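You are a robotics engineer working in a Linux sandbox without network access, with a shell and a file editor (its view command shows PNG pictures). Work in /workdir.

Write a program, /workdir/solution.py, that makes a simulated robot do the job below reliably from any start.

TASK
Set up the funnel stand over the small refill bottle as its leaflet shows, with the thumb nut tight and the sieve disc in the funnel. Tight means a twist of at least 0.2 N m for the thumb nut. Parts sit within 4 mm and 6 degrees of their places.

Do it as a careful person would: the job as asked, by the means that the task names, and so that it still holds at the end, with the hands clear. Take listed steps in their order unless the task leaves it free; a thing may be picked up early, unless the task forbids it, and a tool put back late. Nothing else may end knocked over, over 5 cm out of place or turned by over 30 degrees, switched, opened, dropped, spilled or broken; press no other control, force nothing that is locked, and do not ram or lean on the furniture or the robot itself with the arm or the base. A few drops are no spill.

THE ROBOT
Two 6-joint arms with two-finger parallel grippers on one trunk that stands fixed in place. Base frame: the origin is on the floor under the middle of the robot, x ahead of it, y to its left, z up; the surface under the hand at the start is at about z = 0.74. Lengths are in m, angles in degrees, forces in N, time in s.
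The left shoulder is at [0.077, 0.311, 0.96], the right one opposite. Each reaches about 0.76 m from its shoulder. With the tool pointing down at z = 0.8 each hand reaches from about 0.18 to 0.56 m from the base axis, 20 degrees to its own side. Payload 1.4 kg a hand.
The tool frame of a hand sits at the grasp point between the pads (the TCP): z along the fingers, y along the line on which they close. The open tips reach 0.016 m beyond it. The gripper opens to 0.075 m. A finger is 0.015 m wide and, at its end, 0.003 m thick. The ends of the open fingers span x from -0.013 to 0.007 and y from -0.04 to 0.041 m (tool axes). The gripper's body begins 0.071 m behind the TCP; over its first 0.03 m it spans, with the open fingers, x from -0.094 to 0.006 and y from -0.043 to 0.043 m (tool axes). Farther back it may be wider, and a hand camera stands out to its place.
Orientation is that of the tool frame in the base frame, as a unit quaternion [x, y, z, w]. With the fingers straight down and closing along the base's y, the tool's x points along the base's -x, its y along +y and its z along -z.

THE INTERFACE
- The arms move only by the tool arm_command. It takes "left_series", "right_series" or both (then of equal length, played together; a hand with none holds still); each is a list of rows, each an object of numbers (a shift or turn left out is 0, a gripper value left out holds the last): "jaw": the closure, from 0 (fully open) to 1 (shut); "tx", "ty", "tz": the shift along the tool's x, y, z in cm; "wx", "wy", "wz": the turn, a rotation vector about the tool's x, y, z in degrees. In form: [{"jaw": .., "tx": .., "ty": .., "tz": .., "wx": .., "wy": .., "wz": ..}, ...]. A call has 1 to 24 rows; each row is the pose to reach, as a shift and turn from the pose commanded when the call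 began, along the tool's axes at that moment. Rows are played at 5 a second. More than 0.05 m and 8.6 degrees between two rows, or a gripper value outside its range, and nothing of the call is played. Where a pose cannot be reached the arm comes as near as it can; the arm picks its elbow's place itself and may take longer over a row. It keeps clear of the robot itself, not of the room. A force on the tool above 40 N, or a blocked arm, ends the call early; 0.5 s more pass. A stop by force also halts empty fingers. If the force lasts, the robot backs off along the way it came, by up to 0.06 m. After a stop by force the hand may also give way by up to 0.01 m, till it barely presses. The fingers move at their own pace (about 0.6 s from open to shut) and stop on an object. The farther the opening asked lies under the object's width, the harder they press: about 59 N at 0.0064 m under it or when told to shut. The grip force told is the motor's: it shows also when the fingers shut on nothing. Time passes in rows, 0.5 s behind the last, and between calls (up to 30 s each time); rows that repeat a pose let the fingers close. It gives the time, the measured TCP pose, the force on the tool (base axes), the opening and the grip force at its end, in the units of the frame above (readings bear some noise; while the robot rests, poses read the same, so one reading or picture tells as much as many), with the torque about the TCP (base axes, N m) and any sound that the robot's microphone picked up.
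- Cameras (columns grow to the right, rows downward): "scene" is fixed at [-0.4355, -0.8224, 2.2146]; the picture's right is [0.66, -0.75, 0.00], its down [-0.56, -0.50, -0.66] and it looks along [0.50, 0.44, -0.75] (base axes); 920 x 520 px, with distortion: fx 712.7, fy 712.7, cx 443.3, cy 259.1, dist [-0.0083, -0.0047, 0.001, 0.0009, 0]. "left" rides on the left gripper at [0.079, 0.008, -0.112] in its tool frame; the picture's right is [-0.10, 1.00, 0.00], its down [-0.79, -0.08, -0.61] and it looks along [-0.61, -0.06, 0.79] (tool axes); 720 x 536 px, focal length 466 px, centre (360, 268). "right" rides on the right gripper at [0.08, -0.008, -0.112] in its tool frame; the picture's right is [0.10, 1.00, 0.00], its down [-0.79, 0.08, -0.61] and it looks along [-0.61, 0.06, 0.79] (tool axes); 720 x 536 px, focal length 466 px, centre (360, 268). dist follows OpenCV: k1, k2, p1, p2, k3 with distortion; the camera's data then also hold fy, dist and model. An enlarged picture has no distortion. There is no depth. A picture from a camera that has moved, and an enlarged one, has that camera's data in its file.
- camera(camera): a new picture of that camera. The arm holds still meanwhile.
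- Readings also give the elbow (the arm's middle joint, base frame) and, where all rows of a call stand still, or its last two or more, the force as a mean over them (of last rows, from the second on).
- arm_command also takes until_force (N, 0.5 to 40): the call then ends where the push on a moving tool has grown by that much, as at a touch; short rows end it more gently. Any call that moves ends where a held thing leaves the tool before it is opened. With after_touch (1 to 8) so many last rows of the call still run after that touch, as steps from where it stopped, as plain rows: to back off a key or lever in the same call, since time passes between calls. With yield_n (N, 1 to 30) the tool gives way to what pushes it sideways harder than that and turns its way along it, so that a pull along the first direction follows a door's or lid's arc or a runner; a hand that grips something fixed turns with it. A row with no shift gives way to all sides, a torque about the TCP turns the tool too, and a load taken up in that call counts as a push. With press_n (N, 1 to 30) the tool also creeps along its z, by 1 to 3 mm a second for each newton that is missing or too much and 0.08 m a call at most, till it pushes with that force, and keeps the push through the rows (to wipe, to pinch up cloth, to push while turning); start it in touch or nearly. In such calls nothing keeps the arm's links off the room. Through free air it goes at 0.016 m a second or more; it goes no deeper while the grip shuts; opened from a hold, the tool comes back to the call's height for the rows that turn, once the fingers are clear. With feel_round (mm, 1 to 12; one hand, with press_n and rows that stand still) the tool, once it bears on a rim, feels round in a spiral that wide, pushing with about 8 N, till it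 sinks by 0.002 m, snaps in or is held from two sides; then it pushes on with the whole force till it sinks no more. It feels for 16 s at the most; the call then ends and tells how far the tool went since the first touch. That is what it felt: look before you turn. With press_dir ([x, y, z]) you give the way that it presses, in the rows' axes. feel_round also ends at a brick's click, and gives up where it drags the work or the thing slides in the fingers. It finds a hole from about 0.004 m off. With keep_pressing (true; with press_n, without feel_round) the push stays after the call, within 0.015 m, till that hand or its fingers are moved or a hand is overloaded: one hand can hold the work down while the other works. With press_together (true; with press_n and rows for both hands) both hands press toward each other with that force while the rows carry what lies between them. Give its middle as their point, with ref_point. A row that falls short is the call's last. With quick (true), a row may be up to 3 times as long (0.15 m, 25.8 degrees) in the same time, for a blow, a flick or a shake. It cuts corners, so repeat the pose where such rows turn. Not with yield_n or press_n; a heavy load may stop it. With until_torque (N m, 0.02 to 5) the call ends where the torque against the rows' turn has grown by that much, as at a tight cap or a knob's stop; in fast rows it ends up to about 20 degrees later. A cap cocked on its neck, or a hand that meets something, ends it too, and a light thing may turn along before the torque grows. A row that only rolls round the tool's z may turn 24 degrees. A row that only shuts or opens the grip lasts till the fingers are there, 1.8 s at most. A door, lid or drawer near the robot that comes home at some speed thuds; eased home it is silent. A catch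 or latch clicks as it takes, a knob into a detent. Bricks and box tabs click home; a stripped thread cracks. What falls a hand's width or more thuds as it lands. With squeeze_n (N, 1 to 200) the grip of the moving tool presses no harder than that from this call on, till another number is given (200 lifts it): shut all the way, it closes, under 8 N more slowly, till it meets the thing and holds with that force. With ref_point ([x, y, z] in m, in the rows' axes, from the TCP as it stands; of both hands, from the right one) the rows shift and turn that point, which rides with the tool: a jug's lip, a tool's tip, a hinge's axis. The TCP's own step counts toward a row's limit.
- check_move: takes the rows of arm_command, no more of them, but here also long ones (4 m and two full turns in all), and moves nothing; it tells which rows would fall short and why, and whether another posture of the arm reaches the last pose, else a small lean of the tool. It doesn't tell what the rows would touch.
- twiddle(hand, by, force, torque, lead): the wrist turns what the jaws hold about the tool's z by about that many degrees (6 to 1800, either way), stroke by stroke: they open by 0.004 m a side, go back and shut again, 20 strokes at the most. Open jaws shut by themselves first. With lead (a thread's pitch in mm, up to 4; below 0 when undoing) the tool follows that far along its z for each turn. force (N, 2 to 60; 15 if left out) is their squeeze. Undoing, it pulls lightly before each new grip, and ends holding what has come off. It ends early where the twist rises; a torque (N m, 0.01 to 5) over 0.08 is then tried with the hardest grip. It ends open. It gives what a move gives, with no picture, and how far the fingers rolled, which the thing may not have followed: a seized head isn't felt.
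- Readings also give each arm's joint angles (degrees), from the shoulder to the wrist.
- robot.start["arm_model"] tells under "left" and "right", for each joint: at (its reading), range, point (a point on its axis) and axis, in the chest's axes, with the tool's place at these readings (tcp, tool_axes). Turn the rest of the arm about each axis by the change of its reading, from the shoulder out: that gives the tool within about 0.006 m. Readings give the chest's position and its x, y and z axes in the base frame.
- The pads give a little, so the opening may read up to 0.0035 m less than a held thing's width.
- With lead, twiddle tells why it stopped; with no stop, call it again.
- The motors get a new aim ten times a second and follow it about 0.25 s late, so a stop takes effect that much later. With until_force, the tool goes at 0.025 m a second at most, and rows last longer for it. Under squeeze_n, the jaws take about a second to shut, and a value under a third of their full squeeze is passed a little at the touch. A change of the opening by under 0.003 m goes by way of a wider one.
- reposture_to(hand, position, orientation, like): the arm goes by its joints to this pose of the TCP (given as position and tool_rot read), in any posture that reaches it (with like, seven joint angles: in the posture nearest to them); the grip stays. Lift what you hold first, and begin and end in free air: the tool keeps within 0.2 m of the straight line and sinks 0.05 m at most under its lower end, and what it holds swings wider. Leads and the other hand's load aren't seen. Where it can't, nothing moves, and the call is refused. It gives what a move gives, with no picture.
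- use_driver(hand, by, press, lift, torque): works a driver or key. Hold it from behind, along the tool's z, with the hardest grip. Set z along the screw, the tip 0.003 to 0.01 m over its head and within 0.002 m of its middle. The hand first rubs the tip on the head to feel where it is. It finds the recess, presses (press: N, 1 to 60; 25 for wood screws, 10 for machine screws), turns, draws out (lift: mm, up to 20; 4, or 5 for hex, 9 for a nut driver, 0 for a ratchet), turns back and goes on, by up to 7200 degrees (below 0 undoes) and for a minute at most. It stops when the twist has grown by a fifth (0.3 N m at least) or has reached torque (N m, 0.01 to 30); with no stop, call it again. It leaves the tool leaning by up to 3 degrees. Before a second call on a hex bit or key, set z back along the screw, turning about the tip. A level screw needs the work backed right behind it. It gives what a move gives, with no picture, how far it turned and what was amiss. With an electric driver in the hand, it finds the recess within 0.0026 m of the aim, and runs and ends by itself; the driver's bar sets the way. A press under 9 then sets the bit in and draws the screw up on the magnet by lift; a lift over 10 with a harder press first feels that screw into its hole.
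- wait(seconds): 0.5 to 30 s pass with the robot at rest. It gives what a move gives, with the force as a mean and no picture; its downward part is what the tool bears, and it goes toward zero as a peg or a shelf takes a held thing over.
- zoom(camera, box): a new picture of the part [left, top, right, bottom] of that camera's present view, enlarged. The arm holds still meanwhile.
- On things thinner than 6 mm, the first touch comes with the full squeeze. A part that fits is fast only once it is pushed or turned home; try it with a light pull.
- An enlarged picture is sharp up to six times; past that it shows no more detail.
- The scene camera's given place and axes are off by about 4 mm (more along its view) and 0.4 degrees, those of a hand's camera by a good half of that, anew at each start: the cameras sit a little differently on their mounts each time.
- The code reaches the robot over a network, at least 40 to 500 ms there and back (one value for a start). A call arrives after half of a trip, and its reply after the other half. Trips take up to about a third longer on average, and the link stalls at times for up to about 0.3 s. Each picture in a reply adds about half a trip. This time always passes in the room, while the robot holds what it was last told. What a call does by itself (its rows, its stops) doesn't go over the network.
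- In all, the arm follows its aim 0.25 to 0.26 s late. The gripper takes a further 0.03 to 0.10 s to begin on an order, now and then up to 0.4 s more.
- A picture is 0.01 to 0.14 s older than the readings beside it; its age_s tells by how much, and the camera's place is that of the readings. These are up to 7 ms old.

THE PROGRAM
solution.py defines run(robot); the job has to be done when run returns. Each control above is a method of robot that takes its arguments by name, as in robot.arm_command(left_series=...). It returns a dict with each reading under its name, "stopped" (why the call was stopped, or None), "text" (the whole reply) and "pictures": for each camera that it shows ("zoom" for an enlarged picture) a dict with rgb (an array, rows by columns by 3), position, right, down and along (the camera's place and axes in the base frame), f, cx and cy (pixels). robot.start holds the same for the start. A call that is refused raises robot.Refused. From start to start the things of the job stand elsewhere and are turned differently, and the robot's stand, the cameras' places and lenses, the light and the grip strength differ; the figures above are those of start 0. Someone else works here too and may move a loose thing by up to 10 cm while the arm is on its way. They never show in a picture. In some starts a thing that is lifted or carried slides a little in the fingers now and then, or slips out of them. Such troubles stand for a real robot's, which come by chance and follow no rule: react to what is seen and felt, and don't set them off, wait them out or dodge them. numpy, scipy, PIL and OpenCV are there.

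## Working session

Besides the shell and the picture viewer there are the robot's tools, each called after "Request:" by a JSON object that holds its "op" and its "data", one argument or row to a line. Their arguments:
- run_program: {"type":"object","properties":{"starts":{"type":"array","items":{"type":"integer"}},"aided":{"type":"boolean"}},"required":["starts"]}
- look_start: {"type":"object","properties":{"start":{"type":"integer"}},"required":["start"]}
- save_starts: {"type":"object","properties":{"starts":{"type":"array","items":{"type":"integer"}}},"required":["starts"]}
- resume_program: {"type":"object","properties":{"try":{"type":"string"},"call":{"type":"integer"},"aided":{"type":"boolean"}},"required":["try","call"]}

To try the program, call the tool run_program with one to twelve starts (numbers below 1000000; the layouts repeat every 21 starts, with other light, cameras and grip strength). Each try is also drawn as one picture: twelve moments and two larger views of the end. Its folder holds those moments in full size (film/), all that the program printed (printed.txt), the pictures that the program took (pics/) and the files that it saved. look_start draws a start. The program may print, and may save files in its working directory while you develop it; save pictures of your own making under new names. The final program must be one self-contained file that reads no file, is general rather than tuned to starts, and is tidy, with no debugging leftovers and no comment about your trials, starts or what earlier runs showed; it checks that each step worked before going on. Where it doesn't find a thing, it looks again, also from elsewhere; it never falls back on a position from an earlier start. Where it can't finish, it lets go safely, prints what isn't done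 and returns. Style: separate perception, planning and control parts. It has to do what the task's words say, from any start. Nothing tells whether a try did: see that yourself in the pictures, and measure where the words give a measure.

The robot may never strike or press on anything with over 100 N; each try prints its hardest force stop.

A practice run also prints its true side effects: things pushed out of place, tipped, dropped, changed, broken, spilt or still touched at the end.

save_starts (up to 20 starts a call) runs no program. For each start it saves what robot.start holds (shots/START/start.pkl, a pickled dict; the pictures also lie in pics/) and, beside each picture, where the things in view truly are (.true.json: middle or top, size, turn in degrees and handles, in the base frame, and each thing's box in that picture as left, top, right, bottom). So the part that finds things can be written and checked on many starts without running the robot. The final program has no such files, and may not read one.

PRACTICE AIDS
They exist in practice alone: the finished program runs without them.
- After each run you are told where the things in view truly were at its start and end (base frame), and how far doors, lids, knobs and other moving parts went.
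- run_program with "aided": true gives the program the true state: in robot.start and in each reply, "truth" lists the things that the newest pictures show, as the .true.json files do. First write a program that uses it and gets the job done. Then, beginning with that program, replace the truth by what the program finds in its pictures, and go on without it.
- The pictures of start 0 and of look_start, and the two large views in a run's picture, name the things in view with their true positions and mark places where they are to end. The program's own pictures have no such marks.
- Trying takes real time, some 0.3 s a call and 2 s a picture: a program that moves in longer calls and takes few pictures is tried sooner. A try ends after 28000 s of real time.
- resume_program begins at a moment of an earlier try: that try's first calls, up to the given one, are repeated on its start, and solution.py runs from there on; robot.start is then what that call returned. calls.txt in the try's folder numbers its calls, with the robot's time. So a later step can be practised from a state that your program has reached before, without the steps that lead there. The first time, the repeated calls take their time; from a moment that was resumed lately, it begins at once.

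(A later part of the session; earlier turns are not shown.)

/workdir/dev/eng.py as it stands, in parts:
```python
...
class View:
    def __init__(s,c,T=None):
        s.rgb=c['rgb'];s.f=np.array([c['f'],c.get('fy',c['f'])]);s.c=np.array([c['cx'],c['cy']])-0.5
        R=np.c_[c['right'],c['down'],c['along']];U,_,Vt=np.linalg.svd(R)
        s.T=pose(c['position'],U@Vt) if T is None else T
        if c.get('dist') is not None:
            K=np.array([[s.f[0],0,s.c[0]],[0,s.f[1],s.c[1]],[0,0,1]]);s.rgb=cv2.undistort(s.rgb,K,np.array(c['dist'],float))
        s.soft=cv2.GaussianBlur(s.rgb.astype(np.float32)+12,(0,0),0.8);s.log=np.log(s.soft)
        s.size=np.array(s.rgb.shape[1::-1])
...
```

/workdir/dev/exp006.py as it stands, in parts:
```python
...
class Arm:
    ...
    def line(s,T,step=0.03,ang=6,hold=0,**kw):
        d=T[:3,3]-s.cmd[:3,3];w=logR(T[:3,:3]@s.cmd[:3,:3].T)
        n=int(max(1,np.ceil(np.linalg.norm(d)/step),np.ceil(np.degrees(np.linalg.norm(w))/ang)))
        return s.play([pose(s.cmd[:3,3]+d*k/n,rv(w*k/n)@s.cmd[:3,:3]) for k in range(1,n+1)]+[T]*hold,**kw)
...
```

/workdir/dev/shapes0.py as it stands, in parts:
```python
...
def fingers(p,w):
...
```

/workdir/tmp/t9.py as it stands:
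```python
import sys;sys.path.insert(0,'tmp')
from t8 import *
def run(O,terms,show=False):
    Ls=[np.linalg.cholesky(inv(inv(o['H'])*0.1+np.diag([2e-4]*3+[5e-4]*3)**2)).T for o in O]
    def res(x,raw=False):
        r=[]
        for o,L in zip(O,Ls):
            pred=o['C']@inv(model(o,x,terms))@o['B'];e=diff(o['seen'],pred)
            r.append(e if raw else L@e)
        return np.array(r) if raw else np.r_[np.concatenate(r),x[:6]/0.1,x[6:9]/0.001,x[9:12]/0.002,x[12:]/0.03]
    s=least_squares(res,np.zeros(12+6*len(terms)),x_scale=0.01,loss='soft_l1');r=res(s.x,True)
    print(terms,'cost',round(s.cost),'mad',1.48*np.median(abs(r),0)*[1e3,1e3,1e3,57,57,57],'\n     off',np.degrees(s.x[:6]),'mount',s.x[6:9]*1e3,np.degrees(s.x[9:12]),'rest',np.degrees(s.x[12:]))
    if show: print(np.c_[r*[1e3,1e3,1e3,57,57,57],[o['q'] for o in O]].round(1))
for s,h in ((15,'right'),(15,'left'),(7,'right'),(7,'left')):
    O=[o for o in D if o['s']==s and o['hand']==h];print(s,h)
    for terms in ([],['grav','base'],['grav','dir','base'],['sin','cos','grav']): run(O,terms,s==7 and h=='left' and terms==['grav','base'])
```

View /workdir/tmp/a.png

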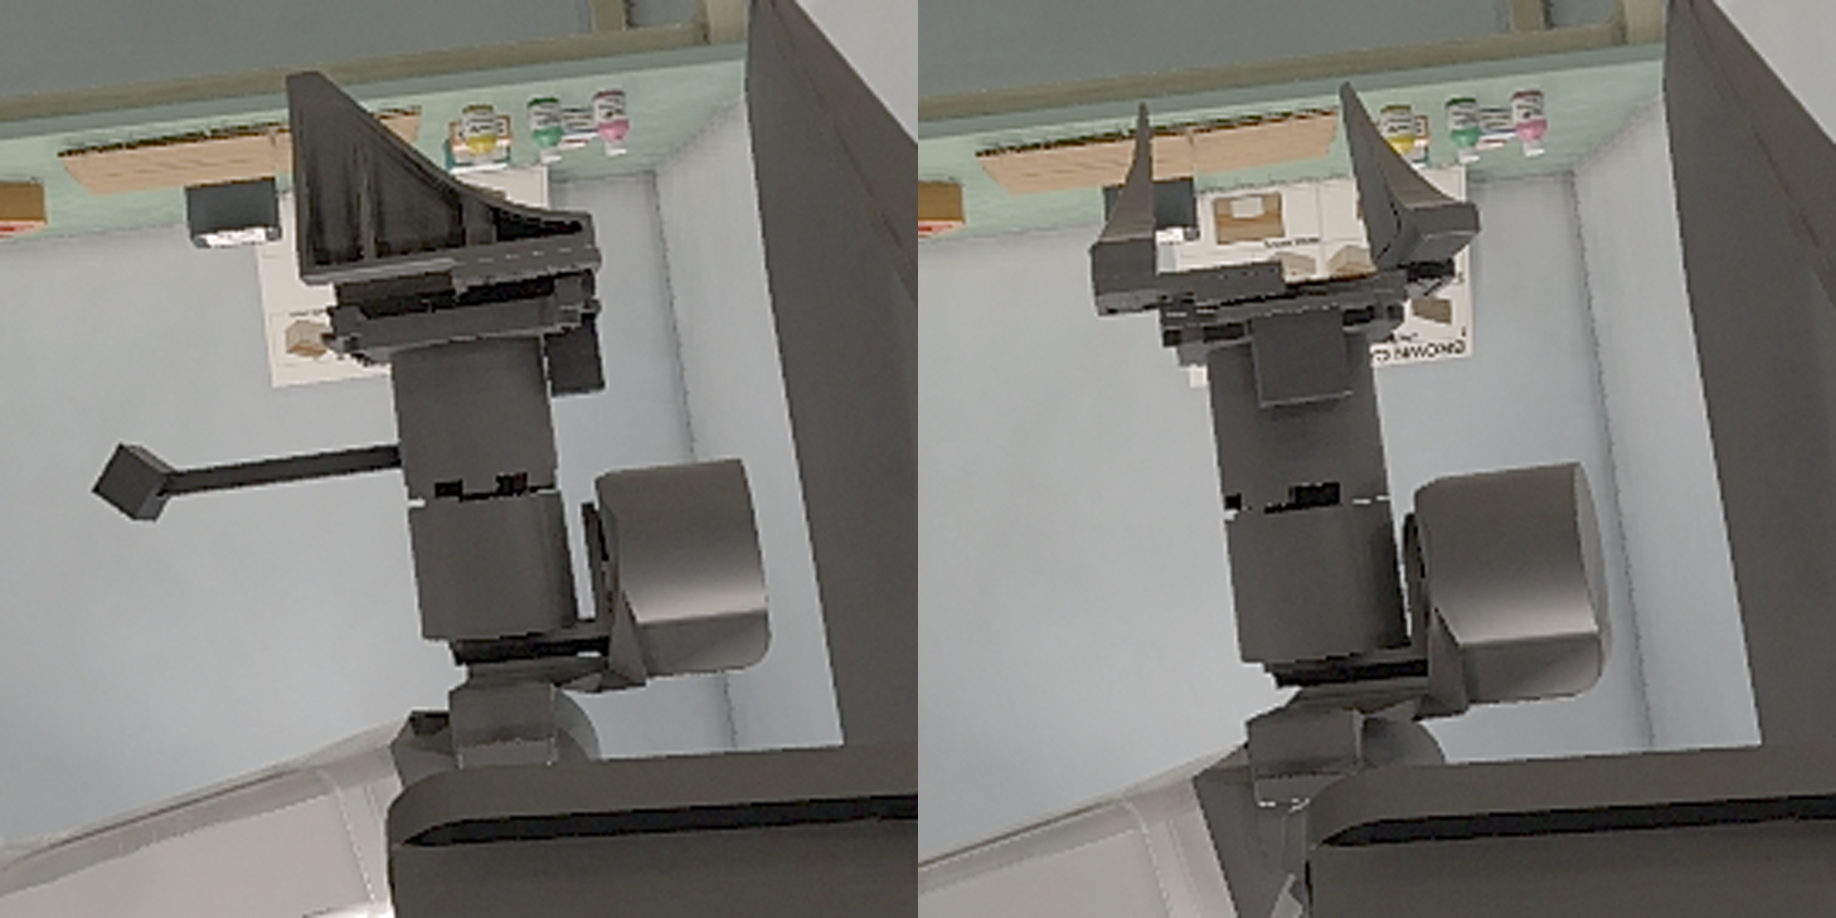

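```bash
mkdir -p /workdir/dev/src && cd /workdir/dev/src && cat > 10_geometry.py <<'EOF'
import itertools
from dataclasses import dataclass

import cv2
import numpy as np
from numpy.linalg import inv, norm
from scipy.spatial.transform import Rotation

MM = 1e-3
DEG = np.pi / 180
TABLE = 0.74
X, Y, Z = np.eye(3)


class Setback(Exception):
    """A step did not work out. It may be tried again."""


# ======================================================================================
# Geometry: poses are 4 x 4 matrices, small changes of pose are (shift, rotation vector)
# ======================================================================================

def turn(vector):
    vector = np.asarray(vector, float)
    return Rotation.from_rotvec(vector.reshape(-1, 3)).as_matrix().reshape(vector.shape + (3,))


def turn_vector(rotation):
    return Rotation.from_matrix(rotation).as_rotvec()


def pose(place=(0, 0, 0), rotation=np.eye(3)):
    place = np.asarray(place, float)
    frame = np.zeros(np.broadcast_shapes(place.shape[:-1], rotation.shape[:-2]) + (4, 4))
    frame[..., :3, :3], frame[..., :3, 3], frame[..., 3, 3] = rotation, place, 1
    return frame


def spin(angle):
    return pose(rotation=turn(np.multiply.outer(angle, Z)))


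def shifted(frame, shift):
    return pose(shift) @ frame


def nudged(frame, change):
    return pose(frame[:3, 3] + change[..., :3], turn(change[..., 3:]) @ frame[:3, :3])


def gap(frame, origin):
    """The change that takes origin to frame."""
    return np.r_[frame[:3, 3] - origin[:3, 3], turn_vector(frame[:3, :3] @ origin[:3, :3].T)]


def carry(frame, points):
    """Points given in a frame (or in each of many), expressed outside it."""
    points = np.asarray(points, float)
    moved = np.atleast_2d(points) @ np.swapaxes(frame[..., :3, :3], -1, -2) + frame[..., None, :3, 3]
    return moved[..., 0, :] if points.ndim == 1 else moved


def unit(vectors):
    return vectors / (norm(vectors, axis=-1, keepdims=True) + 1e-15)


def dot(a, b):
    return (a * b).sum(-1)


def angle_between(a, b):
    return np.arccos(np.clip(dot(unit(a), unit(b)), -1, 1))


def both(rotation):
    """A rotation that acts on both halves of a change of pose."""
    return np.kron(np.eye(2), rotation)


def belief(shifts_mm, turns_deg, axes=np.eye(3)):
    """The information matrix of a pose that is known this well along and about the axes."""
    spread = np.r_[np.ones(3) * shifts_mm * MM, np.ones(3) * turns_deg * DEG]
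    return both(axes) @ np.diag(spread ** -2) @ both(axes).T


def loosened(information, floor):
    """Information after an error that is known as well as floor has been added."""
    return information - information @ np.linalg.solve(information + floor, information)


def tool_turn(yaw, lean):
    """Tool axes with level closing line, the fingers leaning from straight down toward yaw."""
    return turn(np.multiply.outer(yaw, Z)) @ turn(np.multiply.outer(-lean, Y)) @ np.diag([-1., 1, -1])


def straight(start, end, step=0.02, step_angle=5 * DEG):
    """Evenly spaced poses after start, up to end."""
    change = gap(end, start)
    count = int(max(1, np.ceil(norm(change[:3]) / step), np.ceil(norm(change[3:]) / step_angle)))
    return nudged(start, np.outer(np.arange(1, count + 1) / count, change))


# ======================================================================================
# Shapes: surfaces whose edges can be looked for in pictures (sizes in mm)
# ======================================================================================

def turned(profile, x=0, sides=40):
    """A round surface. Rows: radius, height, rounding, how plainly that edge shows."""
    angles = np.arange(sides) * 2 * np.pi / sides
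    circle = np.c_[np.cos(angles), np.sin(angles)] / np.cos(np.pi / sides)
    rings = [np.c_[circle * r + (x, 0), np.full(sides, z)] for r, z, *_ in profile]
    return np.array(rings) * MM, [row[2:] for row in profile], (0, 0)


def squared(profile, x=0, rounding=0):
    """A four-sided surface. Rows: half length, half width, height, rounding, plainness."""
    corners = np.array([[1, 1], [-1, 1], [-1, -1], [1, -1]])
    rings = [np.c_[corners * (a, b) + (x, 0), np.full(4, z)] for a, b, z, *_ in profile]
    return np.array(rings) * MM, [row[3:] for row in profile], (rounding, 1)


def block(half_x, half_y, bottom, top, x=0, rounding=0, foot=1):
    return squared([(0, 0, bottom, 0, 0), (half_x, half_y, bottom, rounding, foot),
                    (half_x, half_y, top, rounding, 1), (0, 0, top, 0, 0)], x, rounding)


def spread_along(starts, ends, step):
    """Points spread over line segments, as the segment's number and the share of its length."""
    counts = np.maximum(1, np.round(norm(ends - starts, axis=1) / step)).astype(int)
    rank = np.arange(counts.sum()) - np.repeat(np.cumsum(counts) - counts, counts)
    return np.repeat(np.arange(len(counts)), counts), (rank + 0.5) / np.repeat(counts, counts)


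class Shape:
    """A solid. An edge with a plainness below zero counts only against the background."""

    def __init__(self, *surfaces):
        faces, edges = [], []
        for rings, ring_marks, side_marks in surfaces:
            following = np.roll(rings, -1, 1)
            quads = np.stack([rings[:-1], following[:-1], following[1:], rings[1:]], 2)
            normals = unit(np.cross(quads[:, :, 2] - quads[:, :, 0], quads[:, :, 3] - quads[:, :, 1]))
            faces.append(quads.reshape(-1, 4, 3))
            ones = np.ones((rings.shape[1], 1))
            for i in range(len(rings) - 1):
                if i:
                    edges.append(np.hstack([rings[i], following[i], normals[i - 1], normals[i], ones * ring_marks[i]]))
                if rings[i, 0, 2] != rings[i + 1, 0, 2]:
                    edges.append(np.hstack([rings[i], rings[i + 1], normals[i], np.roll(normals[i], 1, 0),
                                            ones * side_marks]))
        self.faces, self.edges = np.concatenate(faces), np.vstack(edges)
        corners = self.faces.reshape(-1, 3)
        self.middle = (corners.min(0) + corners.max(0)) / 2
        self.radius = norm(corners - self.middle, axis=1).max()

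    def contour(self, eye, step):
        """Points on the edges that show from eye, with their directions and weights."""
        sight = eye - (self.edges[:, :3] + self.edges[:, 3:6]) / 2
        first, second = dot(self.edges[:, 6:9], sight), dot(self.edges[:, 9:12], sight)
        outer = first * second < 0
        shown = outer | ((self.edges[:, 13] > 0) & (first > 0) & (second > 0))
        edges, outer = self.edges[shown], outer[shown]
        which, share = spread_along(edges[:, :3], edges[:, 3:6], step)
        start, end, side_a, side_b, marks = np.split(edges[which], [3, 6, 9, 12], 1)
        outer, rounding, plainness = outer[which], marks[:, :1] * MM, marks[:, 1]
        sharp, along = start + (end - start) * share[:, None], unit(end - start)
        outward, grazing = unit(side_a + side_b), unit(np.cross(along, eye - sharp))
        outward[outer] = (grazing * np.sign(dot(grazing, outward))[:, None])[outer]
        points = sharp + rounding * (outward - (side_a + side_b) / (1 + dot(side_a, side_b))[:, None])
        weights = np.where(outer, np.where(plainness < 0, -plainness, np.maximum(plainness, 0.7)), 0.7 * plainness)
        seen = ~self.hides(eye, sharp)
        return points[seen], along[seen], weights[seen]

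    def hides(self, eye, points):
        rays = points - eye
        hidden = norm(np.cross(unit(rays), self.middle - eye), axis=1) < self.radius
        if hidden.any():
            rays, faces = rays[hidden], self.faces - eye
            normals = np.cross(faces[:, 2] - faces[:, 0], faces[:, 3] - faces[:, 1])
            levels = dot(normals, faces[:, 0])
            faces, normals, levels = faces[levels < 0], normals[levels < 0], levels[levels < 0]
            behind = (rays - 0.3 * MM * unit(rays)) @ normals.T < levels
            for i in range(4):
                behind &= rays @ np.cross(faces[:, i], faces[:, (i + 1) % 4]).T <= 0
            hidden[hidden] = behind.any(1)
        return hidden


class Lines:
    """Edges that show from any side, such as print."""

    def __init__(self, *lines):
        self.starts = np.vstack([line[:-1] for line in lines]) * MM
        self.ends = np.vstack([line[1:] for line in lines]) * MM
        self.middle = self.starts.mean(0)

    def contour(self, eye, step):
        which, share = spread_along(self.starts, self.ends, step)
        span = (self.ends - self.starts)[which]
        return self.starts[which] + span * share[:, None], unit(span), np.ones(len(which))
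EOF
cat > 30_vision.py <<'EOF'


# ======================================================================================
# Perception: pictures, and fitting shapes to their edges
# ======================================================================================

def camera_frame(picture):
    axes = np.c_[picture["right"], picture["down"], picture["along"]]
    return pose(picture["position"], Rotation.from_matrix(axes).as_matrix())


class View:
    """A picture with the best guess of where it was taken, and of what is in the way in it."""

    def __init__(self, camera, picture):
        self.camera = camera
        self.told = self.frame = camera_frame(picture)
        self.focal = np.array([picture["f"], picture.get("fy", picture["f"])])
        self.centre = np.array([picture["cx"], picture["cy"]]) - 0.5
        self.rgb = np.asarray(picture["rgb"], np.uint8)
        if picture.get("dist") is not None:
            lens = np.r_[np.c_[np.diag(self.focal), self.centre], [Z]]
            self.rgb = cv2.undistort(self.rgb, lens, np.array(picture["dist"], float))
        self.soft = cv2.GaussianBlur(self.rgb.astype(np.float32) + 12, (0, 0), 0.8)
        self.size = np.array(self.rgb.shape[1::-1])
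        self.screens = []

    @property
    def eye(self):
        return self.frame[:3, 3]

    def pixels(self, points):
        local = (np.asarray(points) - self.eye) @ self.frame[:3, :3]
        return local[..., :2] / np.maximum(local[..., 2:], 1e-4) * self.focal + self.centre

    def scale(self, point):
        """Pixels per metre at a point."""
        return self.focal[0] / max(0.03, (point - self.eye) @ self.frame[:3, 2])

    def at_height(self, pixels, height):
        flat = (np.asarray(pixels, float) - self.centre) / self.focal
        rays = np.concatenate([flat, np.ones_like(flat[..., :1])], -1) @ self.frame[:3, :3].T
        return self.eye + rays * ((height - self.eye[2]) / np.minimum(rays[..., 2:], -1e-6))

    def shows(self, points, screens=()):
        pixels = self.pixels(points)
        shown = ((pixels > 3) & (pixels < self.size - 4)).all(1)
        for shape, frame in [*self.screens, *screens]:
            back = inv(frame)
            shown[shown] = ~shape.hides(carry(back, self.eye), carry(back, points[shown]))
        return shown


class Outline:
    """Where a shape's edges are expected in a view."""

    def __init__(self, shape, frame, view, screens, spacing=7):
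        step = max(spacing / view.scale(carry(frame, shape.middle)), 1.0 * MM)
        points, along, weights = shape.contour(carry(inv(frame), view.eye), step)
        points, along = carry(frame, points), along @ frame[:3, :3].T
        shown = view.shows(points, screens)
        self.view, self.points, self.weights = view, points[shown], weights[shown]
        self.share = self.weights.sum() / max(weights.sum(), 1e-9)
        self.pixels = view.pixels(self.points)
        self.tangents = unit(view.pixels(self.points + along[shown] * 1e-4) - self.pixels)
        self.normals = self.tangents @ [[0, 1], [-1, 0]]
        local = (self.points - view.eye) @ view.frame[:3, :3]
        across = self.normals * view.focal / local[:, 2:]
        push = np.c_[across, -dot(across, local[:, :2]) / local[:, 2]] @ view.frame[:3, :3].T
        self.slopes = np.c_[push, np.cross(self.points - frame[:3, 3], push)]

    def edges_near(self, reach):
        """For each point and whole offset across the outline: place and strength of the next edge."""
        steps = np.arange(-reach - 2, reach + 3)[:, None]
        strip = sum(sample(self.view.soft, (self.pixels + side * self.tangents)[:, None] + steps * self.normals[:, None])
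                    for side in (-2, 0, 2))
        slope = (strip[:, 2:] - strip[:, :-2]) / 2
        steep, plain = norm(slope, axis=2), contrast(slope / strip[:, 1:-1])[:, 1:-1]
        before, here, after = steep[:, :-2], steep[:, 1:-1], steep[:, 2:]
        peak = (here >= before) & (here > after) & (plain > 0.006)
        peak &= here > 0.3 * cv2.dilate(here, np.ones((1, 7), np.uint8))
        offsets = np.arange(-reach, reach + 1)
        place = offsets + np.clip(0.5 * (before - after) / np.minimum(before - 2 * here + after, -1e-9), -0.5, 0.5)
        strength = peak * plain ** 2 / (plain ** 2 + 0.018 ** 2)
        best = (strength[:, None] / (1 + (offsets[:, None] - offsets) ** 2 / 6)).argmax(2)
        return np.take_along_axis(place, best, 1), np.take_along_axis(strength, best, 1)

    def best_shift(self, reach):
        """The shift in pixels that lays the outline on most edges, and how well it lies there."""
        coarse = max(1, reach // 12)
        low = np.maximum(self.pixels.min(0) - reach - 4 * coarse, 0).astype(int)
        high = (self.pixels.max(0) + reach + 4 * coarse).astype(int)
        patch = cv2.GaussianBlur(np.log(self.view.soft[low[1]:high[1], low[0]:high[0]]), (0, 0), 0.5 * coarse)
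        patch = patch[::coarse, ::coarse]
        steps = np.arange(-(reach // coarse), reach // coarse + 1)
        shifts = np.stack(np.meshgrid(steps, steps), -1).reshape(-1, 2)
        places = (self.pixels - low)[:, None] / coarse + shifts
        dx, dy = (sample(cv2.Sobel(patch, cv2.CV_32F, i, 1 - i, scale=1 / 8), places) for i in (1, 0))
        nx, ny = self.normals.T.astype(np.float32)[:, :, None, None]
        across, along = contrast(dx * nx + dy * ny), contrast(dx * ny - dy * nx)
        support = self.weights @ (np.maximum(across - 1.5 * along, 0) / (across + 0.04)) / self.weights.sum()
        return shifts[support.argmax()] * coarse, support.max()


def sample(image, places):
    return cv2.remap(image, places.astype(np.float32), None, cv2.INTER_LINEAR, borderMode=cv2.BORDER_REPLICATE)


def contrast(slope):
    """The size of a relative change of colour; hue counts more than brightness."""
    grey = slope.mean(-1, keepdims=True)
    return np.sqrt(grey[..., 0] ** 2 + 3 * ((slope - grey) ** 2).sum(-1))


@dataclass
class Fit:
    frame: np.ndarray
    information: np.ndarray
    score: float = 0.0      # share of the outline in sight that lies on edges
    share: float = 0.0      # share of the outline that is in sight


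def slide(shape, frame, view, prior, screens, distance):
    """Shift a pose so that its outline falls on the best edges within a distance."""
    outline = Outline(shape, frame, view, screens, 10)
    if len(outline.weights) < 8:
        return frame, 0.0
    shift, support = outline.best_shift(int(distance * view.scale(carry(frame, shape.middle))) + 2)
    weighted = outline.slopes.T * outline.weights / outline.weights.sum() * 10
    return nudged(frame, np.linalg.solve(weighted @ outline.slopes + prior, weighted @ outline.normals @ shift)), support


def refine(shape, frame, guess, views, prior, screens, span, tries):
    """One round of fitting, from many starts within span of frame at once."""
    outlines = [outline for outline in (Outline(shape, frame, view, screens) for view in views) if len(outline.weights)]
    if not outlines:
        return Fit(frame, np.zeros((6, 6)))
    reach = int(np.clip(max(span * o.view.scale(o.points.mean(0)) for o in outlines), 3, 30)) + 2
    place, strength = map(np.concatenate, zip(*(o.edges_near(reach) for o in outlines)))
    slopes, weights = np.vstack([o.slopes for o in outlines]), np.concatenate([o.weights for o in outlines])
    pull, rows = gap(guess, frame), np.arange(len(weights))
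    spread = np.linalg.cholesky(inv(slopes.T @ slopes / len(rows) / (0.3 * reach) ** 2 + prior))
    changes = np.random.default_rng(0).normal(size=(tries, 6)) @ spread.T
    changes[0] = 0
    products = (slopes[:, :, None] * slopes[:, None]).reshape(-1, 36)
    for tolerance in (4, 3, 2.5, 2, 1.5, 1.2, 1.2):
        moved = changes @ slopes.T
        column = np.clip(np.round(moved).astype(int) + reach, 0, 2 * reach)
        found, firm = place[rows, column], weights * strength[rows, column]
        trust = firm / (1 + ((found - moved) / tolerance) ** 2) ** 2 / 4
        information = (trust @ products).reshape(-1, 6, 6)
        changes = np.linalg.solve(information + prior, ((trust * found) @ slopes + prior @ pull)[..., None])[..., 0]
    scores = dot(firm, np.exp(-0.5 * (found - changes @ slopes.T) ** 2)) / weights.sum()
    best = (scores - 0.004 * dot((changes - pull) @ prior, changes - pull)).argmax()
    return Fit(nudged(frame, changes[best]), information[best], scores[best], max(o.share for o in outlines))


def fit(shape, guess, views, prior, screens=(), search=0.0, spans=(0.008, 0.004)):
    """The pose near guess at which a shape's edges lie best on those of the views."""
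    frame = slide(shape, guess, views[0], prior, screens, search)[0] if search else guess
    for span in spans:
        frame = refine(shape, frame, guess, views, prior, screens, span, 100).frame
    return refine(shape, frame, guess, views, prior, screens, 0.001, 1)
EOF
cd /workdir; cat tmp/t7.py; python3 tmp/t9.py 2>&1 | grep -A1 -E "^(15|7) |\['grav', 'base'\]" | grep -v '^--' | cut -c1-220
```

```text
import sys;sys.path.insert(0,'dev')
from shapes0 import *
import pickle
np.set_printoptions(precision=2,suppress=True,linewidth=200)
FB=finger_block(0.075);sh=base(BASE);out=[]
for s,T0 in ((15,pose([0.52,-0.05,0.74],rv([0,0,-np.pi/2]))),(7,pose([0.47,-0.05,0.74],rv([0,0,-np.pi/2])))):
    for l in pickle.load(open(f'runs/008_start{s}/log.pkl','rb')):
        v=View(l['cam']);T,H,sc=fit(sh,T0,[v],[.03,.03,.03,.1,.1,.1],[(FB,l['T'])],search=0.04)
        T,H,sc=fit(sh,T,[v],[.03,.03,.03,.1,.1,.1],[(FB,l['T'])])
        out.append(dict(s=s,hand=l['hand'],T=l['T'],q=l['q'],q0=l['q0'],C=v.T,seen=T,H=H,sc=sc,B=T0,f=l['f'],cmd=l['cmd']))
print(np.array([o['sc'] for o in out]));print(np.median([np.sqrt(np.diag(inv(o['H'])))*[1e3,1e3,1e3,57,57,57] for o in out],0))
pickle.dump(out,open('tmp/kin.pkl','wb'))
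15 right
[] cost 398 mad [0.53 1.33 1.13 0.45 0.4  0.21] 
['grav', 'base'] cost 254 mad [0.46 1.03 0.58 0.18 0.16 0.16] 
     off [ 0.1  -0.45  0.65  1.61 -1.88 -7.39] mount [-0.95 -1.1   0.73] [0.11 0.05 0.  ] rest [-0.    0.03 -0.01 -0.3  -0.19  4.72  0.33  0.5  -0.44 -0.11 -0.91  0.01]
15 left
[] cost 488 mad [1.16 1.33 1.93 0.57 0.96 0.2 ] 
['grav', 'base'] cost 212 mad [0.78 0.92 1.17 0.14 0.14 0.12] 
     off [-0.46 -0.65  0.34 -2.96  2.   -0.87] mount [ 1.4  -0.87 -1.09] [ 0.09 -0.08  0.01] rest [ 0.    0.05  0.12  0.07  1.15  0.17 -0.69 -0.13  0.08  0.17 -0.73 -0.04]
7 right
[] cost 221 mad [0.54 0.72 0.69 0.24 0.21 0.2 ] 
['grav', 'base'] cost 141 mad [0.18 0.62 0.47 0.12 0.11 0.16] 
     off [ 0.27  0.31  0.14 -0.34 -0.82 -0.3 ] mount [ 4.54  0.54 -0.22] [-0.11  0.14 -0.01] rest [-0.   -0.04 -0.18  0.28 -0.15  4.66 -0.36 -0.03 -0.15 -0.08 -0.29  0.02]
7 left
[] cost 498 mad [1.3  1.5  1.49 0.67 0.35 0.25] 
['grav', 'base'] cost 273 mad [0.79 0.99 0.78 0.22 0.16 0.16] 
     off [-0.32 -0.82  1.03  3.09  0.51  0.66] mount [ 2.71 -1.31 -1.94] [-0.   -0.08  0.01] rest [-0.    0.07 -0.07  0.67  1.41 -0.28  0.88 -0.08 -0.24  0.21 -0.89 -0.03]
```

```bash
cd /workdir/dev/src && cat > 20_parts.py <<'EOF'


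# ======================================================================================
# The kit (sizes in mm, each part's frame at the middle of its foot)
# ======================================================================================

@dataclass(frozen=True)
class Grip:
    """A place where the pads can take a part."""
    point: tuple            # between the pads, in the part's frame
    width: float
    opening: float
    depth: float = 11       # how far that point lies beyond the TCP
    yaws: tuple = (0,)      # directions across the closing line, degrees
    cost: float = 0


@dataclass(eq=False)
class Part:
    name: str
    shape: Shape
    bulk: list              # rounded prisms: x, bottom, top, half length, half width, corner radius
    order: int = 1          # it looks alike after a turn by 360 / order degrees; 0 if it is round
    seat: tuple = None      # its place on the base: x, z
    grips: tuple = ()
    rests: tuple = ((0, 0),)    # ways to lie on the table: tilt about y in degrees, height of its frame

    def twins(self, count=24):
        count = self.order or count
        return spin(np.arange(count) * 2 * np.pi / count)

    def nearest(self, frame, other):
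        """The pose that looks like frame and is turned most like other."""
        between = frame[:3, :3].T @ other[:3, :3]
        angle = np.arctan2(between[1, 0] - between[0, 1], between[0, 0] + between[1, 1])
        if self.order:
            angle = np.round(angle * self.order / 2 / np.pi) * 2 * np.pi / self.order
        return frame @ spin(angle)


def drum(radius, bottom, top, x=0):
    return x, bottom, top, radius, radius, radius


def brick(half_x, half_y, bottom, top, x=0):
    return x, bottom, top, half_x, half_y, 0


BASE = Part("base", Shape(
    block(95, 55, 1.5, 18, rounding=3, foot=-0.3),
    turned([(33.2, 17, 0, 0), (33.2, 18, 0, 0.3), (33.2, 22, 0, 1), (29.8, 22, 0, 1), (29.8, 18, 0, 0.3),
            (29.8, 17, 0, 0)], 35),
    squared([(13.2, 13.2, 17, 0, 0), (13.2, 13.2, 18, 0, 0.3), (13.2, 13.2, 68, 0.3, 1), (8.3, 8.3, 68, 0, 1),
             (8.3, 8.3, 18, 0, 0), (0, 0, 18, 0, 0)], -60, 0.3)),
    [brick(95, 55, 0, 18), drum(33.2, 18, 22, 35), brick(13.2, 13.2, 18, 68, -60)])

HOLDER = Part("holder", Shape(
    block(85, 40, 0, 14, rounding=2, foot=-0.3),
    squared([(17, 17, 13, 0, 0), (17, 17, 14, 0, 0.5), (17, 17, 40, 0.5, 1), (9.3, 9.3, 40, 0, 0.5),
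             (9.3, 9.3, 14, 0, 0), (0, 0, 14, 0, 0)], 50, 0.5),
    turned([(30, 13, 0, 0), (30, 14, 0, 1), (30, 80, 0.5, 1), (25, 80, 0.5, 1), (25, 15, 0, 0), (0, 15, 0, 0)], -40)),
    [brick(85, 40, 0, 14), brick(17, 17, 14, 40, 50), drum(30, 14, 80, -40)])

CUP = Part("drip cup", Shape(
    turned([(0, 0, 0, 0), (29, 0, 1, -0.4), (29, 18, 0.4, 1), (25.8, 18, 0.4, 1), (25.8, 3, 0, 0.5), (0, 3, 0, 0)])),
    [drum(29, 0, 18)], 0, (35, 18), (Grip((0, 0, 14.5), 58, 75),), ((0, 0), (180, 18)))

BOTTLE = Part("bottle", Shape(
    turned([(0, 0, 0, 0), (25, 0, 4, -0.4), (25, 29.6, 0, 1.5), (25, 36, 0, 1.5), (25, 62.9, 0, 1.5),
            (25, 69.3, 0, 1.5), (25, 85, 0, 0), (12.5, 105.5, 0, 0), (12.5, 125, 0.3, 0.6), (11.3, 125, 0, 0),
            (11.3, 100, 0, 0), (0, 100, 0, 0)])),
    [drum(25, 0, 90), drum(20, 90, 102), drum(12.5, 102, 125)], 0, (35, 21),
    (Grip((0, 0, 72), 50, 75, 4), Grip((0, 0, 116), 25, 55, 8, cost=0.6)), ((0, 0), (90, 25)))

POST = Part("post", Shape(
    block(8, 8, 0, 162, rounding=0.4), block(4.9, 4.9, 161, 173.5, rounding=1),
    turned([(3, 172, 0, 0), (3, 190, 1.5, 0), (0, 190, 0, 0)], sides=16)),
    [brick(8, 8, 0, 162), brick(5, 5, 162, 190)], 4, (-60, 18),
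    (Grip((0, 0, 120), 16, 46, 4), Grip((0, 0, 145), 16, 46, 4, cost=0.3)), ((0, 0), (90, 8)))

RING_ARM = Part("ring arm", Shape(
    squared([(5.5, 5.5, 1, 0, 0), (5.5, 5.5, 0, 0, 0.5), (13, 13, 0, 0.5, -0.5), (13, 13, 12, 0.5, 1),
             (5.5, 5.5, 12, 0, 1), (5.5, 5.5, 1, 0, 0)], rounding=0.5),
    block(27, 7.8, 0, 12, 37, 0.5, -0.5),
    turned([(25.4, 1, 0, 0), (25.4, 0, 0, -0.7), (34, 0, 0.5, -0.5), (34, 12, 0.5, 1), (25.4, 12, 0.5, 1),
            (25.4, 1, 0, 0)], 95)),
    [brick(13, 13, 0, 12), brick(27, 7.8, 0, 12, 37), drum(34, 0, 12, 95)], 1, (-60, 180),
    (Grip((35, 0, 11), 15.6, 40, yaws=(0, 180)),
     Grip((95, 0, 11), 68, 75, yaws=(0, 25, 50, 130, 155, 180, 205, 230, 310, 335), cost=1)))

NUT = Part("thumb nut", Shape(
    turned([(0, 0, 0, 0), (8, 0, 0, 0), (8, 4, 0, 0), (13.3, 4, 0, -0.7), (13.3, 14, 0, 1), (3.25, 14, 0, 1),
            (3.25, 1, 0, 0), (0, 1, 0, 0)], sides=24)),
    [drum(13.3, 0, 14)], 0, (-60, 192), (Grip((0, 0, 11), 26.6, 48),))

FUNNEL = Part("funnel", Shape(
    turned([(0, 0, 0, 0), (4.9, 0, 0.5, -0.5), (6.4, 30, 0, 0), (24, 62.5, 0, 0), (29, 62.5, 0.5, -1),
            (29, 79, 0.4, 1), (26.3, 79, 0.4, 1), (26.3, 64.5, 0, 0.3), (21.4, 64.5, 0, 0.6), (21.4, 62.5, 0, 0),
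            (3, 32, 0, 0), (0, 32, 0, 0)])),
    [drum(6.4, 0, 33), drum(13, 33, 44), drum(21, 44, 58), drum(29, 58, 79)], 0, (35, 129.5),
    (Grip((0, 0, 73), 58, 75),), ((0, 0), (180, 79), (69, 4.6)))

SIEVE = Part("sieve disc", Shape(
    turned([(0, 0, 0, 0), (25, 0, 0.8, -0.4), (25, 3.8, 0.8, 1), (22.1, 3.8, 0, 1), (6, 3.8, 0, 0.3),
            (6, 30, 2, 0), (0, 30, 0, 0)])),
    [drum(25, 0, 4), drum(6, 4, 30)], 0, (35, 194), (Grip((0, 0, 24), 12, 36),))

KIT = (CUP, BOTTLE, POST, RING_ARM, NUT, FUNNEL, SIEVE)


# ======================================================================================
# The robot's build
# ======================================================================================

SIDES = {"left": 1, "right": -1}
OPEN = 0.075
UPPER_ARM, FOREARM, WRIST_LINK, ELBOW_KINK = 0.264, 0.2522, 0.074, 13.76 * DEG
WRIST = np.array([-0.044, 0, -0.1663])
LOWEST_JOINTS = np.array([-145, -88, 20, -88, -88, -118]) * DEG
HIGHEST_JOINTS = np.array([145, 118, 175, 88, 88, 118]) * DEG


def shoulder(side):
    return np.array([0.06, 0.3 * SIDES[side], 0.96])


def joints_for(side, tool):
    """Joint angles for one or many tool poses; out of reach, the arm is stretched toward them."""
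    wrist = carry(tool, WRIST) - shoulder(side)
    swing = np.arctan2(wrist[..., 1], wrist[..., 0])
    out, across, _ = np.moveaxis(turn(np.multiply.outer(swing, Z)), -1, 0)
    tool_x, tool_z = tool[..., :3, 0], tool[..., :3, 2]
    aside = np.clip(dot(tool_z, across), -1, 1)
    link = unit(tool_z - aside[..., None] * across)
    inward = np.cross(across, link)
    roll = np.arctan2(dot(np.cross(inward, tool_x), tool_z), dot(inward, tool_x))
    end = wrist - WRIST_LINK * link
    reach, rise = dot(end, out) - 0.02, end[..., 2]
    bend = np.arccos(np.clip((reach ** 2 + rise ** 2 - UPPER_ARM ** 2 - FOREARM ** 2) / (2 * UPPER_ARM * FOREARM), -1, 1))
    lift = np.arctan2(reach, rise) - np.arctan2(FOREARM * np.sin(bend), UPPER_ARM + FOREARM * np.cos(bend))
    pitch = np.arctan2(dot(link, out), link[..., 2]) % (2 * np.pi) - lift - bend - ELBOW_KINK
    return np.stack([swing, lift, bend + ELBOW_KINK, pitch, np.arcsin(aside), roll], -1)


def chain(side, joints):
    """A point on each joint's axis, the axes and the tool's pose, for one or many postures."""
    _, lift, elbow, pitch, aside, roll = np.moveaxis(joints[..., None], -2, 0)
    out, across, up = np.moveaxis(turn(np.multiply.outer(joints[..., 0], Z)), -1, 0)
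    upper, fore, link = (np.sin(a) * out + np.cos(a) * up for a in (lift, lift + elbow - ELBOW_KINK, lift + elbow + pitch))
    steps = [0 * out, 0.02 * out, UPPER_ARM * upper, FOREARM * fore, WRIST_LINK * link, 0 * out]
    points = shoulder(side) + np.cumsum(np.stack(steps, -2), -2)
    outward = np.cross(link, across)
    tool_z = np.cos(aside) * link + np.sin(aside) * across
    tool_x = -np.cos(roll) * outward - np.sin(roll) * np.cross(tool_z, outward)
    rotation = np.stack([tool_x, np.cross(tool_z, tool_x), tool_z], -1)
    axes = np.stack([up, across, across, across, outward, tool_z], -2)
    return points, axes, pose(points[..., 5, :] - rotation @ WRIST, rotation)


def weight_torques(points, axes, tool):
    """About what the arm's own weight puts on each joint."""
    centres = (points[..., 1:5, :] + points[..., 2:, :]) / 2
    centres = np.concatenate([centres, carry(tool, [[-0.04, 0, -0.09]])], -2)
    borne = np.triu(np.ones((6, 5)), -1) * [1, 1, 0.4, 0.35, 0.6] * 9.81
    return dot(axes, np.cross(Z, borne @ centres - borne.sum(1)[:, None] * points))


def joint_margin(joints):
    return np.minimum(joints - LOWEST_JOINTS, HIGHEST_JOINTS - joints).min(-1)


def finger_edges(width):
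    edge = np.array([[9, 18, -45], [8.8, 6.2, -16.4], [6.8, 2.6, 13.2], [6.8, 0, 13.2], [-4.8, 0, 13.2],
                     [-21.5, 0, -8], [-38, 0, -35]]) + Y * width / MM / 2
    return Lines(edge, edge * [1, -1, 1])


def hand_shape(width):
    """The hand, a little too large, for telling what it hides."""
    surfaces = [block(52, 75, -105, -61, -44), block(34, 34, -205, -105, -44)]
    for sign in (1, -1):
        rings = np.array([[[8, -1, z], [8, thick, z], [back, thick, z], [back, -1, z]] if thick else [[0, 0, z]] * 4
                          for thick, z, back in ((0, -66, 0), (25, -66, -62), (25, -55, -54), (8, -15, -29),
                                                 (3, 14.5, -8), (0, 14.5, 0))]) * MM + Y * width / 2
        surfaces.append((rings[:, ::sign] * [1, sign, 1], [(0, 0)] * 6, (0, 0)))
    return Shape(*surfaces)
EOF
cat > 35_rig.py <<'EOF'


# ======================================================================================
# Perception: where the hands and cameras truly are
# ======================================================================================

class Rig:
    """The errors of the readings, estimated from things that stay put and are seen from many sides.

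    Each camera has 24 numbers: joint zeros, joint give under weight, the pose of the arm's foot
    and that of the camera on its mount. The scene camera uses only the last six.
    """

    def __init__(self, tools, views):
        self.mounts = {side: inv(tools[side]) @ views[side].told for side in SIDES}
        self.errors = {name: np.zeros(24) for name in views}
        spread = np.r_[np.array([0.7, 0.7, 0.7, 3.5, 3.5, 4.0, 0.01, 0.05, 0.12, 0.6, 1.0, 2.0]) * DEG,
                       np.array([10, 10, 6]) * MM, np.array([0.4, 0.7, 0.3]) * DEG, [2.5 * MM] * 3, [0.25 * DEG] * 3]
        self.priors = {name: np.diag(spread ** -2) for name in views}
        self.priors["scene"][18:, 18:] = belief([4, 4, 8], 0.4)
        self.guesses = {name: np.zeros(24) for name in views}
        self.marks, self.sightings = [], []

    def foot(self, side):
        return nudged(pose(shoulder(side)), self.errors[side][12:18]) @ pose(-shoulder(side))

    def joint_errors(self, side, joints):
        return self.errors[side][:6] + self.errors[side][6:12] * weight_torques(*chain(side, joints))

    def true_tool(self, side, reading):
        joints = joints_for(side, reading)
        bent = chain(side, joints + self.joint_errors(side, joints))[2]
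        return self.foot(side) @ bent @ inv(chain(side, joints)[2]) @ reading

    def joints(self, side, tool):
        """The joint readings at which the tool truly has this pose."""
        joints = joints_for(side, inv(self.foot(side)) @ tool)
        return joints - self.joint_errors(side, joints - self.errors[side][:6])

    def links(self, side, joints):
        """The true joint points, axes and tool pose at these readings."""
        points, axes, tool = chain(side, joints + self.joint_errors(side, joints))
        foot = self.foot(side)
        return carry(foot, points), axes @ foot[:3, :3].T, foot @ tool

    def lens(self, side):
        """The hand camera's pose in the tool's frame."""
        return self.mounts[side] @ nudged(pose(), self.errors[side][18:])

    def true_camera(self, name, told):
        if name == "scene":
            return told @ nudged(pose(), self.errors[name][18:])
        return self.true_tool(name, told @ inv(self.mounts[name])) @ self.lens(name)

    def slopes(self, name, told, point):
        """How a point that a camera sees moves with each of that camera's errors."""
        camera = self.true_camera(name, told)
        slopes = np.zeros((6, 24))
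        slopes[:3, 18:21] = camera[:3, :3]
        hinges = [(slice(21, 24), camera[:3, 3], camera[:3, :3].T)]
        if name != "scene":
            points, axes, tool = self.links(name, joints_for(name, told @ inv(self.mounts[name])))
            hinges += [(slice(0, 6), points, axes), (slice(15, 18), shoulder(name), np.eye(3))]
            slopes[:3, 12:15] = np.eye(3)
        for columns, centres, directions in hinges:
            slopes[:, columns] = np.c_[np.cross(directions, point - centres), directions].T
        if name != "scene":
            slopes[:, 6:12] = slopes[:, :6] * weight_torques(points, axes, tool)
        return slopes

    def use_fingers(self, side, view, fingers):
        """Fix a camera's place on its hand from a fit of the fingers in its picture."""
        lens = inv(fingers.frame) @ view.frame
        slopes = np.eye(6)
        slopes[:3, 3:] = np.cross(np.eye(3), -lens[:3, 3]).T
        slopes = both(fingers.frame[:3, :3]) @ slopes @ both(lens[:3, :3])
        seen = slopes.T @ loosened(fingers.information, belief(0.2, 0.1)) @ slopes
        self.priors[side][18:, 18:] += seen
        change = gap(inv(self.mounts[side]) @ lens, pose())
        self.errors[side][18:] = self.guesses[side][18:] = np.linalg.solve(self.priors[side][18:, 18:], seen @ change)

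    def add_mark(self, part, frame):
        """A thing that stands upright on the table. Returns its number."""
        self.marks.append([part, upright(frame)])
        return len(self.marks) - 1

    def add_sighting(self, mark, view, found):
        part, information = self.marks[mark][0], loosened(found.information, belief(0.4, 0.12))
        if not part.order:
            axis = np.r_[0, 0, 0, found.frame[:3, 2]]
            information = loosened(information, 1e12 * (np.eye(6) - np.outer(axis, axis)) + np.eye(6))
        to_camera = both(view.frame[:3, :3].T)
        self.sightings.append((view.camera, view.told, mark, inv(view.frame) @ found.frame,
                               to_camera @ information @ to_camera.T))

    def solve(self, rounds=4):
        """Adjust the errors and the marks to all sightings; those that disagree count less."""
        columns = {name: np.arange(24) + 24 * i for i, name in enumerate(self.errors)}
        columns.update({i: np.arange(3) + 72 + 3 * i for i in range(len(self.marks))})
        size, on_table = 72 + 3 * len(self.marks), np.eye(6)[:, [0, 1, 5]]
        for round_number in range(rounds):
            matrix, pull = np.eye(size), np.zeros(size)
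            for name, prior in self.priors.items():
                matrix[np.ix_(columns[name], columns[name])] += prior
                pull[columns[name]] = prior @ (self.guesses[name] - self.errors[name])
            for name, told, mark, relative, information in self.sightings:
                part, frame = self.marks[mark]
                camera = self.true_camera(name, told)
                seen = part.nearest(camera @ relative, frame)
                miss = gap(frame, seen)
                weight = both(camera[:3, :3]) @ information @ both(camera[:3, :3]).T
                if round_number:
                    weight = weight / (1 + miss @ weight @ miss / 20)
                slopes = np.c_[self.slopes(name, told, seen[:3, 3]), -on_table]
                used = np.r_[columns[name], columns[mark]]
                matrix[np.ix_(used, used)] += slopes.T @ weight @ slopes
                pull[used] += slopes.T @ weight @ miss
            step = np.linalg.solve(matrix, pull)
            for name in self.errors:
                self.errors[name] = self.errors[name] + step[columns[name]]
            for i, mark in enumerate(self.marks):
                mark[1] = nudged(mark[1], on_table @ step[columns[i]])


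def upright(frame, height=TABLE):
    return pose([*frame[:2, 3], height]) @ spin(np.arctan2(frame[1, 0] - frame[0, 1], frame[0, 0] + frame[1, 1]))
EOF
cd /workdir && cat > dev/build.sh <<'EOF'
#!/bin/bash
# usage: dev/build.sh [extra files...]  -> solution.py and dev/sol.py
cd /workdir; cat dev/src/*.py > dev/sol.py; cat dev/sol.py "$@" > solution.py; python3 -m py_compile solution.py
EOF
chmod +x dev/build.sh; cat dev/src/*.py > dev/sol.py; cat > tmp/t11.py <<'EOF'
import sys;sys.path.insert(0,'dev')
from sol import *
import pickle,time
np.set_printoptions(precision=2,suppress=True,linewidth=200)
def tool_of(r,s): return pose(r[s+'_position'],Rotation.from_quat(r[s+'_tool_rot']).as_matrix())
for s in (15,7):
    st=pickle.load(open(f'shots/{s}/start.pkl','rb'))
    views={n:View(n,p) for n,p in st['pictures'].items()};tools={h:tool_of(st,h) for h in SIDES}
    T=tools['left'];assert abs(chain('left',joints_for('left',T))[2]-T).max()<1e-9
    log=pickle.load(open(f'runs/008_start{s}/log.pkl','rb'))
    B=pose([*log[0]['B'][:2],.74])@spin(-np.pi/2)
    for n in (4,6,8,30):
        rig=Rig(tools,views)
        for h in SIDES:
            v=views[h];v.frame=v.told;f=fit(finger_edges(.075),tools[h],[v],belief(3,.3),search=.005)
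            rig.use_fingers(h,v,f)
            if n==4: print(h,'fingers',f.score,rig.errors[h][18:]*[1e3,1e3,1e3,57,57,57])
        m=rig.add_mark(BASE,B);fits=[]
        if n==4:
          F=[]
          for l in log:
            v=View(l['hand'],l['cam']);v.screens=[(hand_shape(.075),l['T'])]
            f=fit(BASE.shape,B,[v],belief(30,6),search=.04);f=fit(BASE.shape,f.frame,[v],belief(30,6));F.append((v,f))
          print(np.array([f.score for v,f in F]))
        for i,(v,f) in enumerate(F):
            if i%30<n: rig.add_sighting(m,v,f)
        t=time.time();rig.solve()
        E=np.array([gap(rig.true_camera(v.camera,v.told)@inv(v.frame)@f.frame,rig.marks[0][1]) for v,f in F])*[1e3,1e3,1e3,57,57,57]
        print(n,'rms',np.sqrt((E**2).mean(0)),'mad',1.48*np.median(abs(E),0),gap(rig.marks[0][1],B)*1e3,round(time.time()-t,2))
    for h in SIDES: e=rig.errors[h];print(h,e[:12]/DEG,e[12:15]*1e3,e[15:18]/DEG,e[18:21]*1e3)
    T=log[3]['T'];tt=rig.true_tool('right',T);print(gap(chain('right',rig.joints('right',tt))[2],T)*1e3)
EOF
python3 tmp/t11.py
```

```text
left fingers 0.9476410662606494 [-1.51 -0.87 -3.13  0.01 -0.    0.11]
right fingers 0.9532156636099283 [-1.23 -0.58  1.65  0.02 -0.09 -0.16]
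[0.73 0.77 0.82 0.75 0.78 0.8  0.78 0.68 0.77 0.8  0.73 0.77 0.79 0.81 0.77 0.79 0.78 0.79 0.78 0.77 0.8  0.79 0.8  0.76 0.79 0.71 0.76 0.81 0.78 0.81 0.78 0.73 0.74 0.69 0.74 0.77 0.71 0.75 0.73
 0.73 0.78 0.72 0.75 0.75 0.78 0.73 0.75 0.78 0.72 0.76 0.74 0.76 0.74 0.74 0.72 0.73 0.74 0.73 0.77 0.78]
4 rms [0.88 1.25 1.57 0.28 0.96 0.17] mad [0.72 0.99 1.01 0.27 0.17 0.16] [ 3.65 -3.76  0.    0.    0.   -2.57] 0.11
6 rms [0.91 1.17 1.52 0.27 0.97 0.15] mad [0.85 1.02 1.14 0.25 0.15 0.18] [ 2.87 -4.9   0.    0.    0.   -7.27] 0.18
8 rms [0.89 1.17 1.49 0.27 0.97 0.15] mad [0.85 1.14 1.1  0.23 0.21 0.17] [ 1.62 -4.72  0.    0.    0.   -8.74] 0.18
30 rms [0.89 1.04 1.44 0.28 0.97 0.17] mad [0.65 1.07 0.85 0.26 0.16 0.17] [ 3.34 -4.2   0.    0.    0.   -2.27] 0.56
left [-0.47 -0.45  0.58 -2.98  1.98 -0.91  0.    0.03  0.07 -0.04  0.94 -0.02] [-7.71 -6.01  2.42] [ 0.2  -0.54 -0.09] [-1.32 -1.37 -2.92]
right [-0.06 -0.1   0.33  1.64 -1.89 -7.29 -0.    0.02  0.02 -0.29  0.06  1.01] [ 7.71  6.01 -6.25] [-0.06 -0.96 -0.01] [-1.44 -0.63  1.78]
[ 0.    0.    0.    0.01 -0.01 -0.  ]
left fingers 0.9566376248484456 [-1.52  0.69 -2.29  0.02 -0.01  0.08]
right fingers 0.9441937238272917 [ 2.01 -1.89 -4.85  0.04  0.05 -0.02]
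[0.73 0.79 0.74 0.8  0.75 0.8  0.8  0.77 0.78 0.76 0.73 0.77 0.79 0.77 0.81 0.78 0.8  0.77 0.79 0.78 0.77 0.79 0.77 0.79 0.78 0.82 0.8  0.76 0.77 0.76 0.74 0.72 0.77 0.72 0.75 0.76 0.74 0.73 0.76
 0.72 0.7  0.73 0.72 0.72 0.79 0.7  0.73 0.71 0.7  0.72 0.74 0.74 0.77 0.72 0.72 0.75 0.74 0.69 0.72 0.7 ]
4 rms [1.08 1.55 1.29 0.4  0.27 0.17] mad [0.88 1.79 0.71 0.21 0.28 0.14] [-1.61  1.41  0.    0.    0.    6.34] 0.15
6 rms [1.03 1.39 1.25 0.37 0.28 0.18] mad [0.9  1.33 0.6  0.15 0.27 0.17] [-2.09  2.17  0.    0.    0.    8.68] 0.19
8 rms [0.94 1.19 1.25 0.37 0.29 0.16] mad [0.72 1.04 0.62 0.21 0.29 0.15] [-2.75  1.73  0.    0.    0.    7.42] 0.24
30 rms [0.65 1.18 1.19 0.36 0.22 0.16] mad [0.48 0.7  0.64 0.19 0.22 0.16] [-4.36  1.56  0.    0.    0.    3.3 ] 0.75
left [-0.11 -0.2   0.52  2.93  0.53  0.7   0.    0.02  0.04  0.1   1.07  0.06] [ 7.97  0.38 -3.9 ] [ 0.06 -0.88 -0.02] [-1.55  0.82 -2.56]
right [ 0.45 -0.3  -0.14 -0.4  -0.81 -0.36  0.   -0.02 -0.04 -0.17 -0.57  0.46] [-7.97 -0.38 -4.14] [-0.09  0.    0.08] [ 2.25 -1.81 -4.8 ]
[-0.01 -0.   -0.   -0.01  0.02 -0.  ]
```

```bash
cd /workdir && cat > tmp/t12.py <<'EOF'
import sys;sys.path.insert(0,'dev')
from sol import *
import pickle,time
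np.set_printoptions(precision=2,suppress=True,linewidth=200)
def tool_of(r,s): return pose(r[s+'_position'],Rotation.from_quat(r[s+'_tool_rot']).as_matrix())
E={'left':[],'right':[]}
for s in range(30):
    st=pickle.load(open(f'shots/{s}/start.pkl','rb'))
    for h in SIDES:
        v=View(h,st['pictures'][h]);T=tool_of(st,h)
        f=fit(finger_edges(st[h+'_grip_width']),T,[v],belief(3,.3),search=.006)
        D=inv(T)@f.frame;E[h].append(np.r_[D[:3,3]*1e3,turn_vector(D[:3,:3])/DEG,f.score,(inv(T)@v.told)[:3,3]*1e3])
for h in E:
    e=np.array(E[h]);print(h,e.mean(0),e.std(0),e[:,6].min());print(e[:5])
EOF
python3 tmp/t12.py
```

```text
left [  -0.32   -0.17    0.56    0.12    0.02   -0.1     0.94   79.61    7.87 -112.32] [2.52 1.74 2.22 0.09 0.06 0.05 0.02 0.9  0.82 0.19] 0.8727369581149669
[[  -2.9     0.26    2.65    0.2    -0.05   -0.17    0.94   78.67    7.92 -112.06]
 [  -2.55    1.15   -0.52    0.14   -0.03   -0.09    0.96   78.95    9.05 -112.38]
 [  -2.29   -0.65    1.71    0.16   -0.     -0.13    0.94   79.75    6.78 -112.33]
 [   3.71   -1.35   -0.33   -0.04    0.03    0.01    0.92   80.95    7.57 -112.23]
 [   0.96    0.76   -0.67    0.09    0.07   -0.04    0.96   79.86    8.71 -112.52]]
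right [  -0.17    0.48    1.08   -0.1     0.01    0.09    0.95   79.57   -7.82 -111.81] [2.27 1.43 2.07 0.09 0.07 0.06 0.01 0.48 0.54 0.15] 0.8905895224504612
[[   2.16    1.     -1.38   -0.18   -0.09    0.15    0.95   79.24   -7.39 -111.96]
 [  -0.33    2.67    0.25   -0.12   -0.1     0.12    0.94   79.55   -7.05 -111.95]
 [   0.18    0.15    1.64   -0.01   -0.01    0.03    0.96   79.41   -8.17 -111.58]
 [  -0.6    -0.52    4.11    0.03    0.06    0.02    0.96   80.18   -8.38 -112.02]
 [   1.67    2.28    1.49   -0.08    0.09    0.05    0.96   80.04   -7.42 -111.65]]
```

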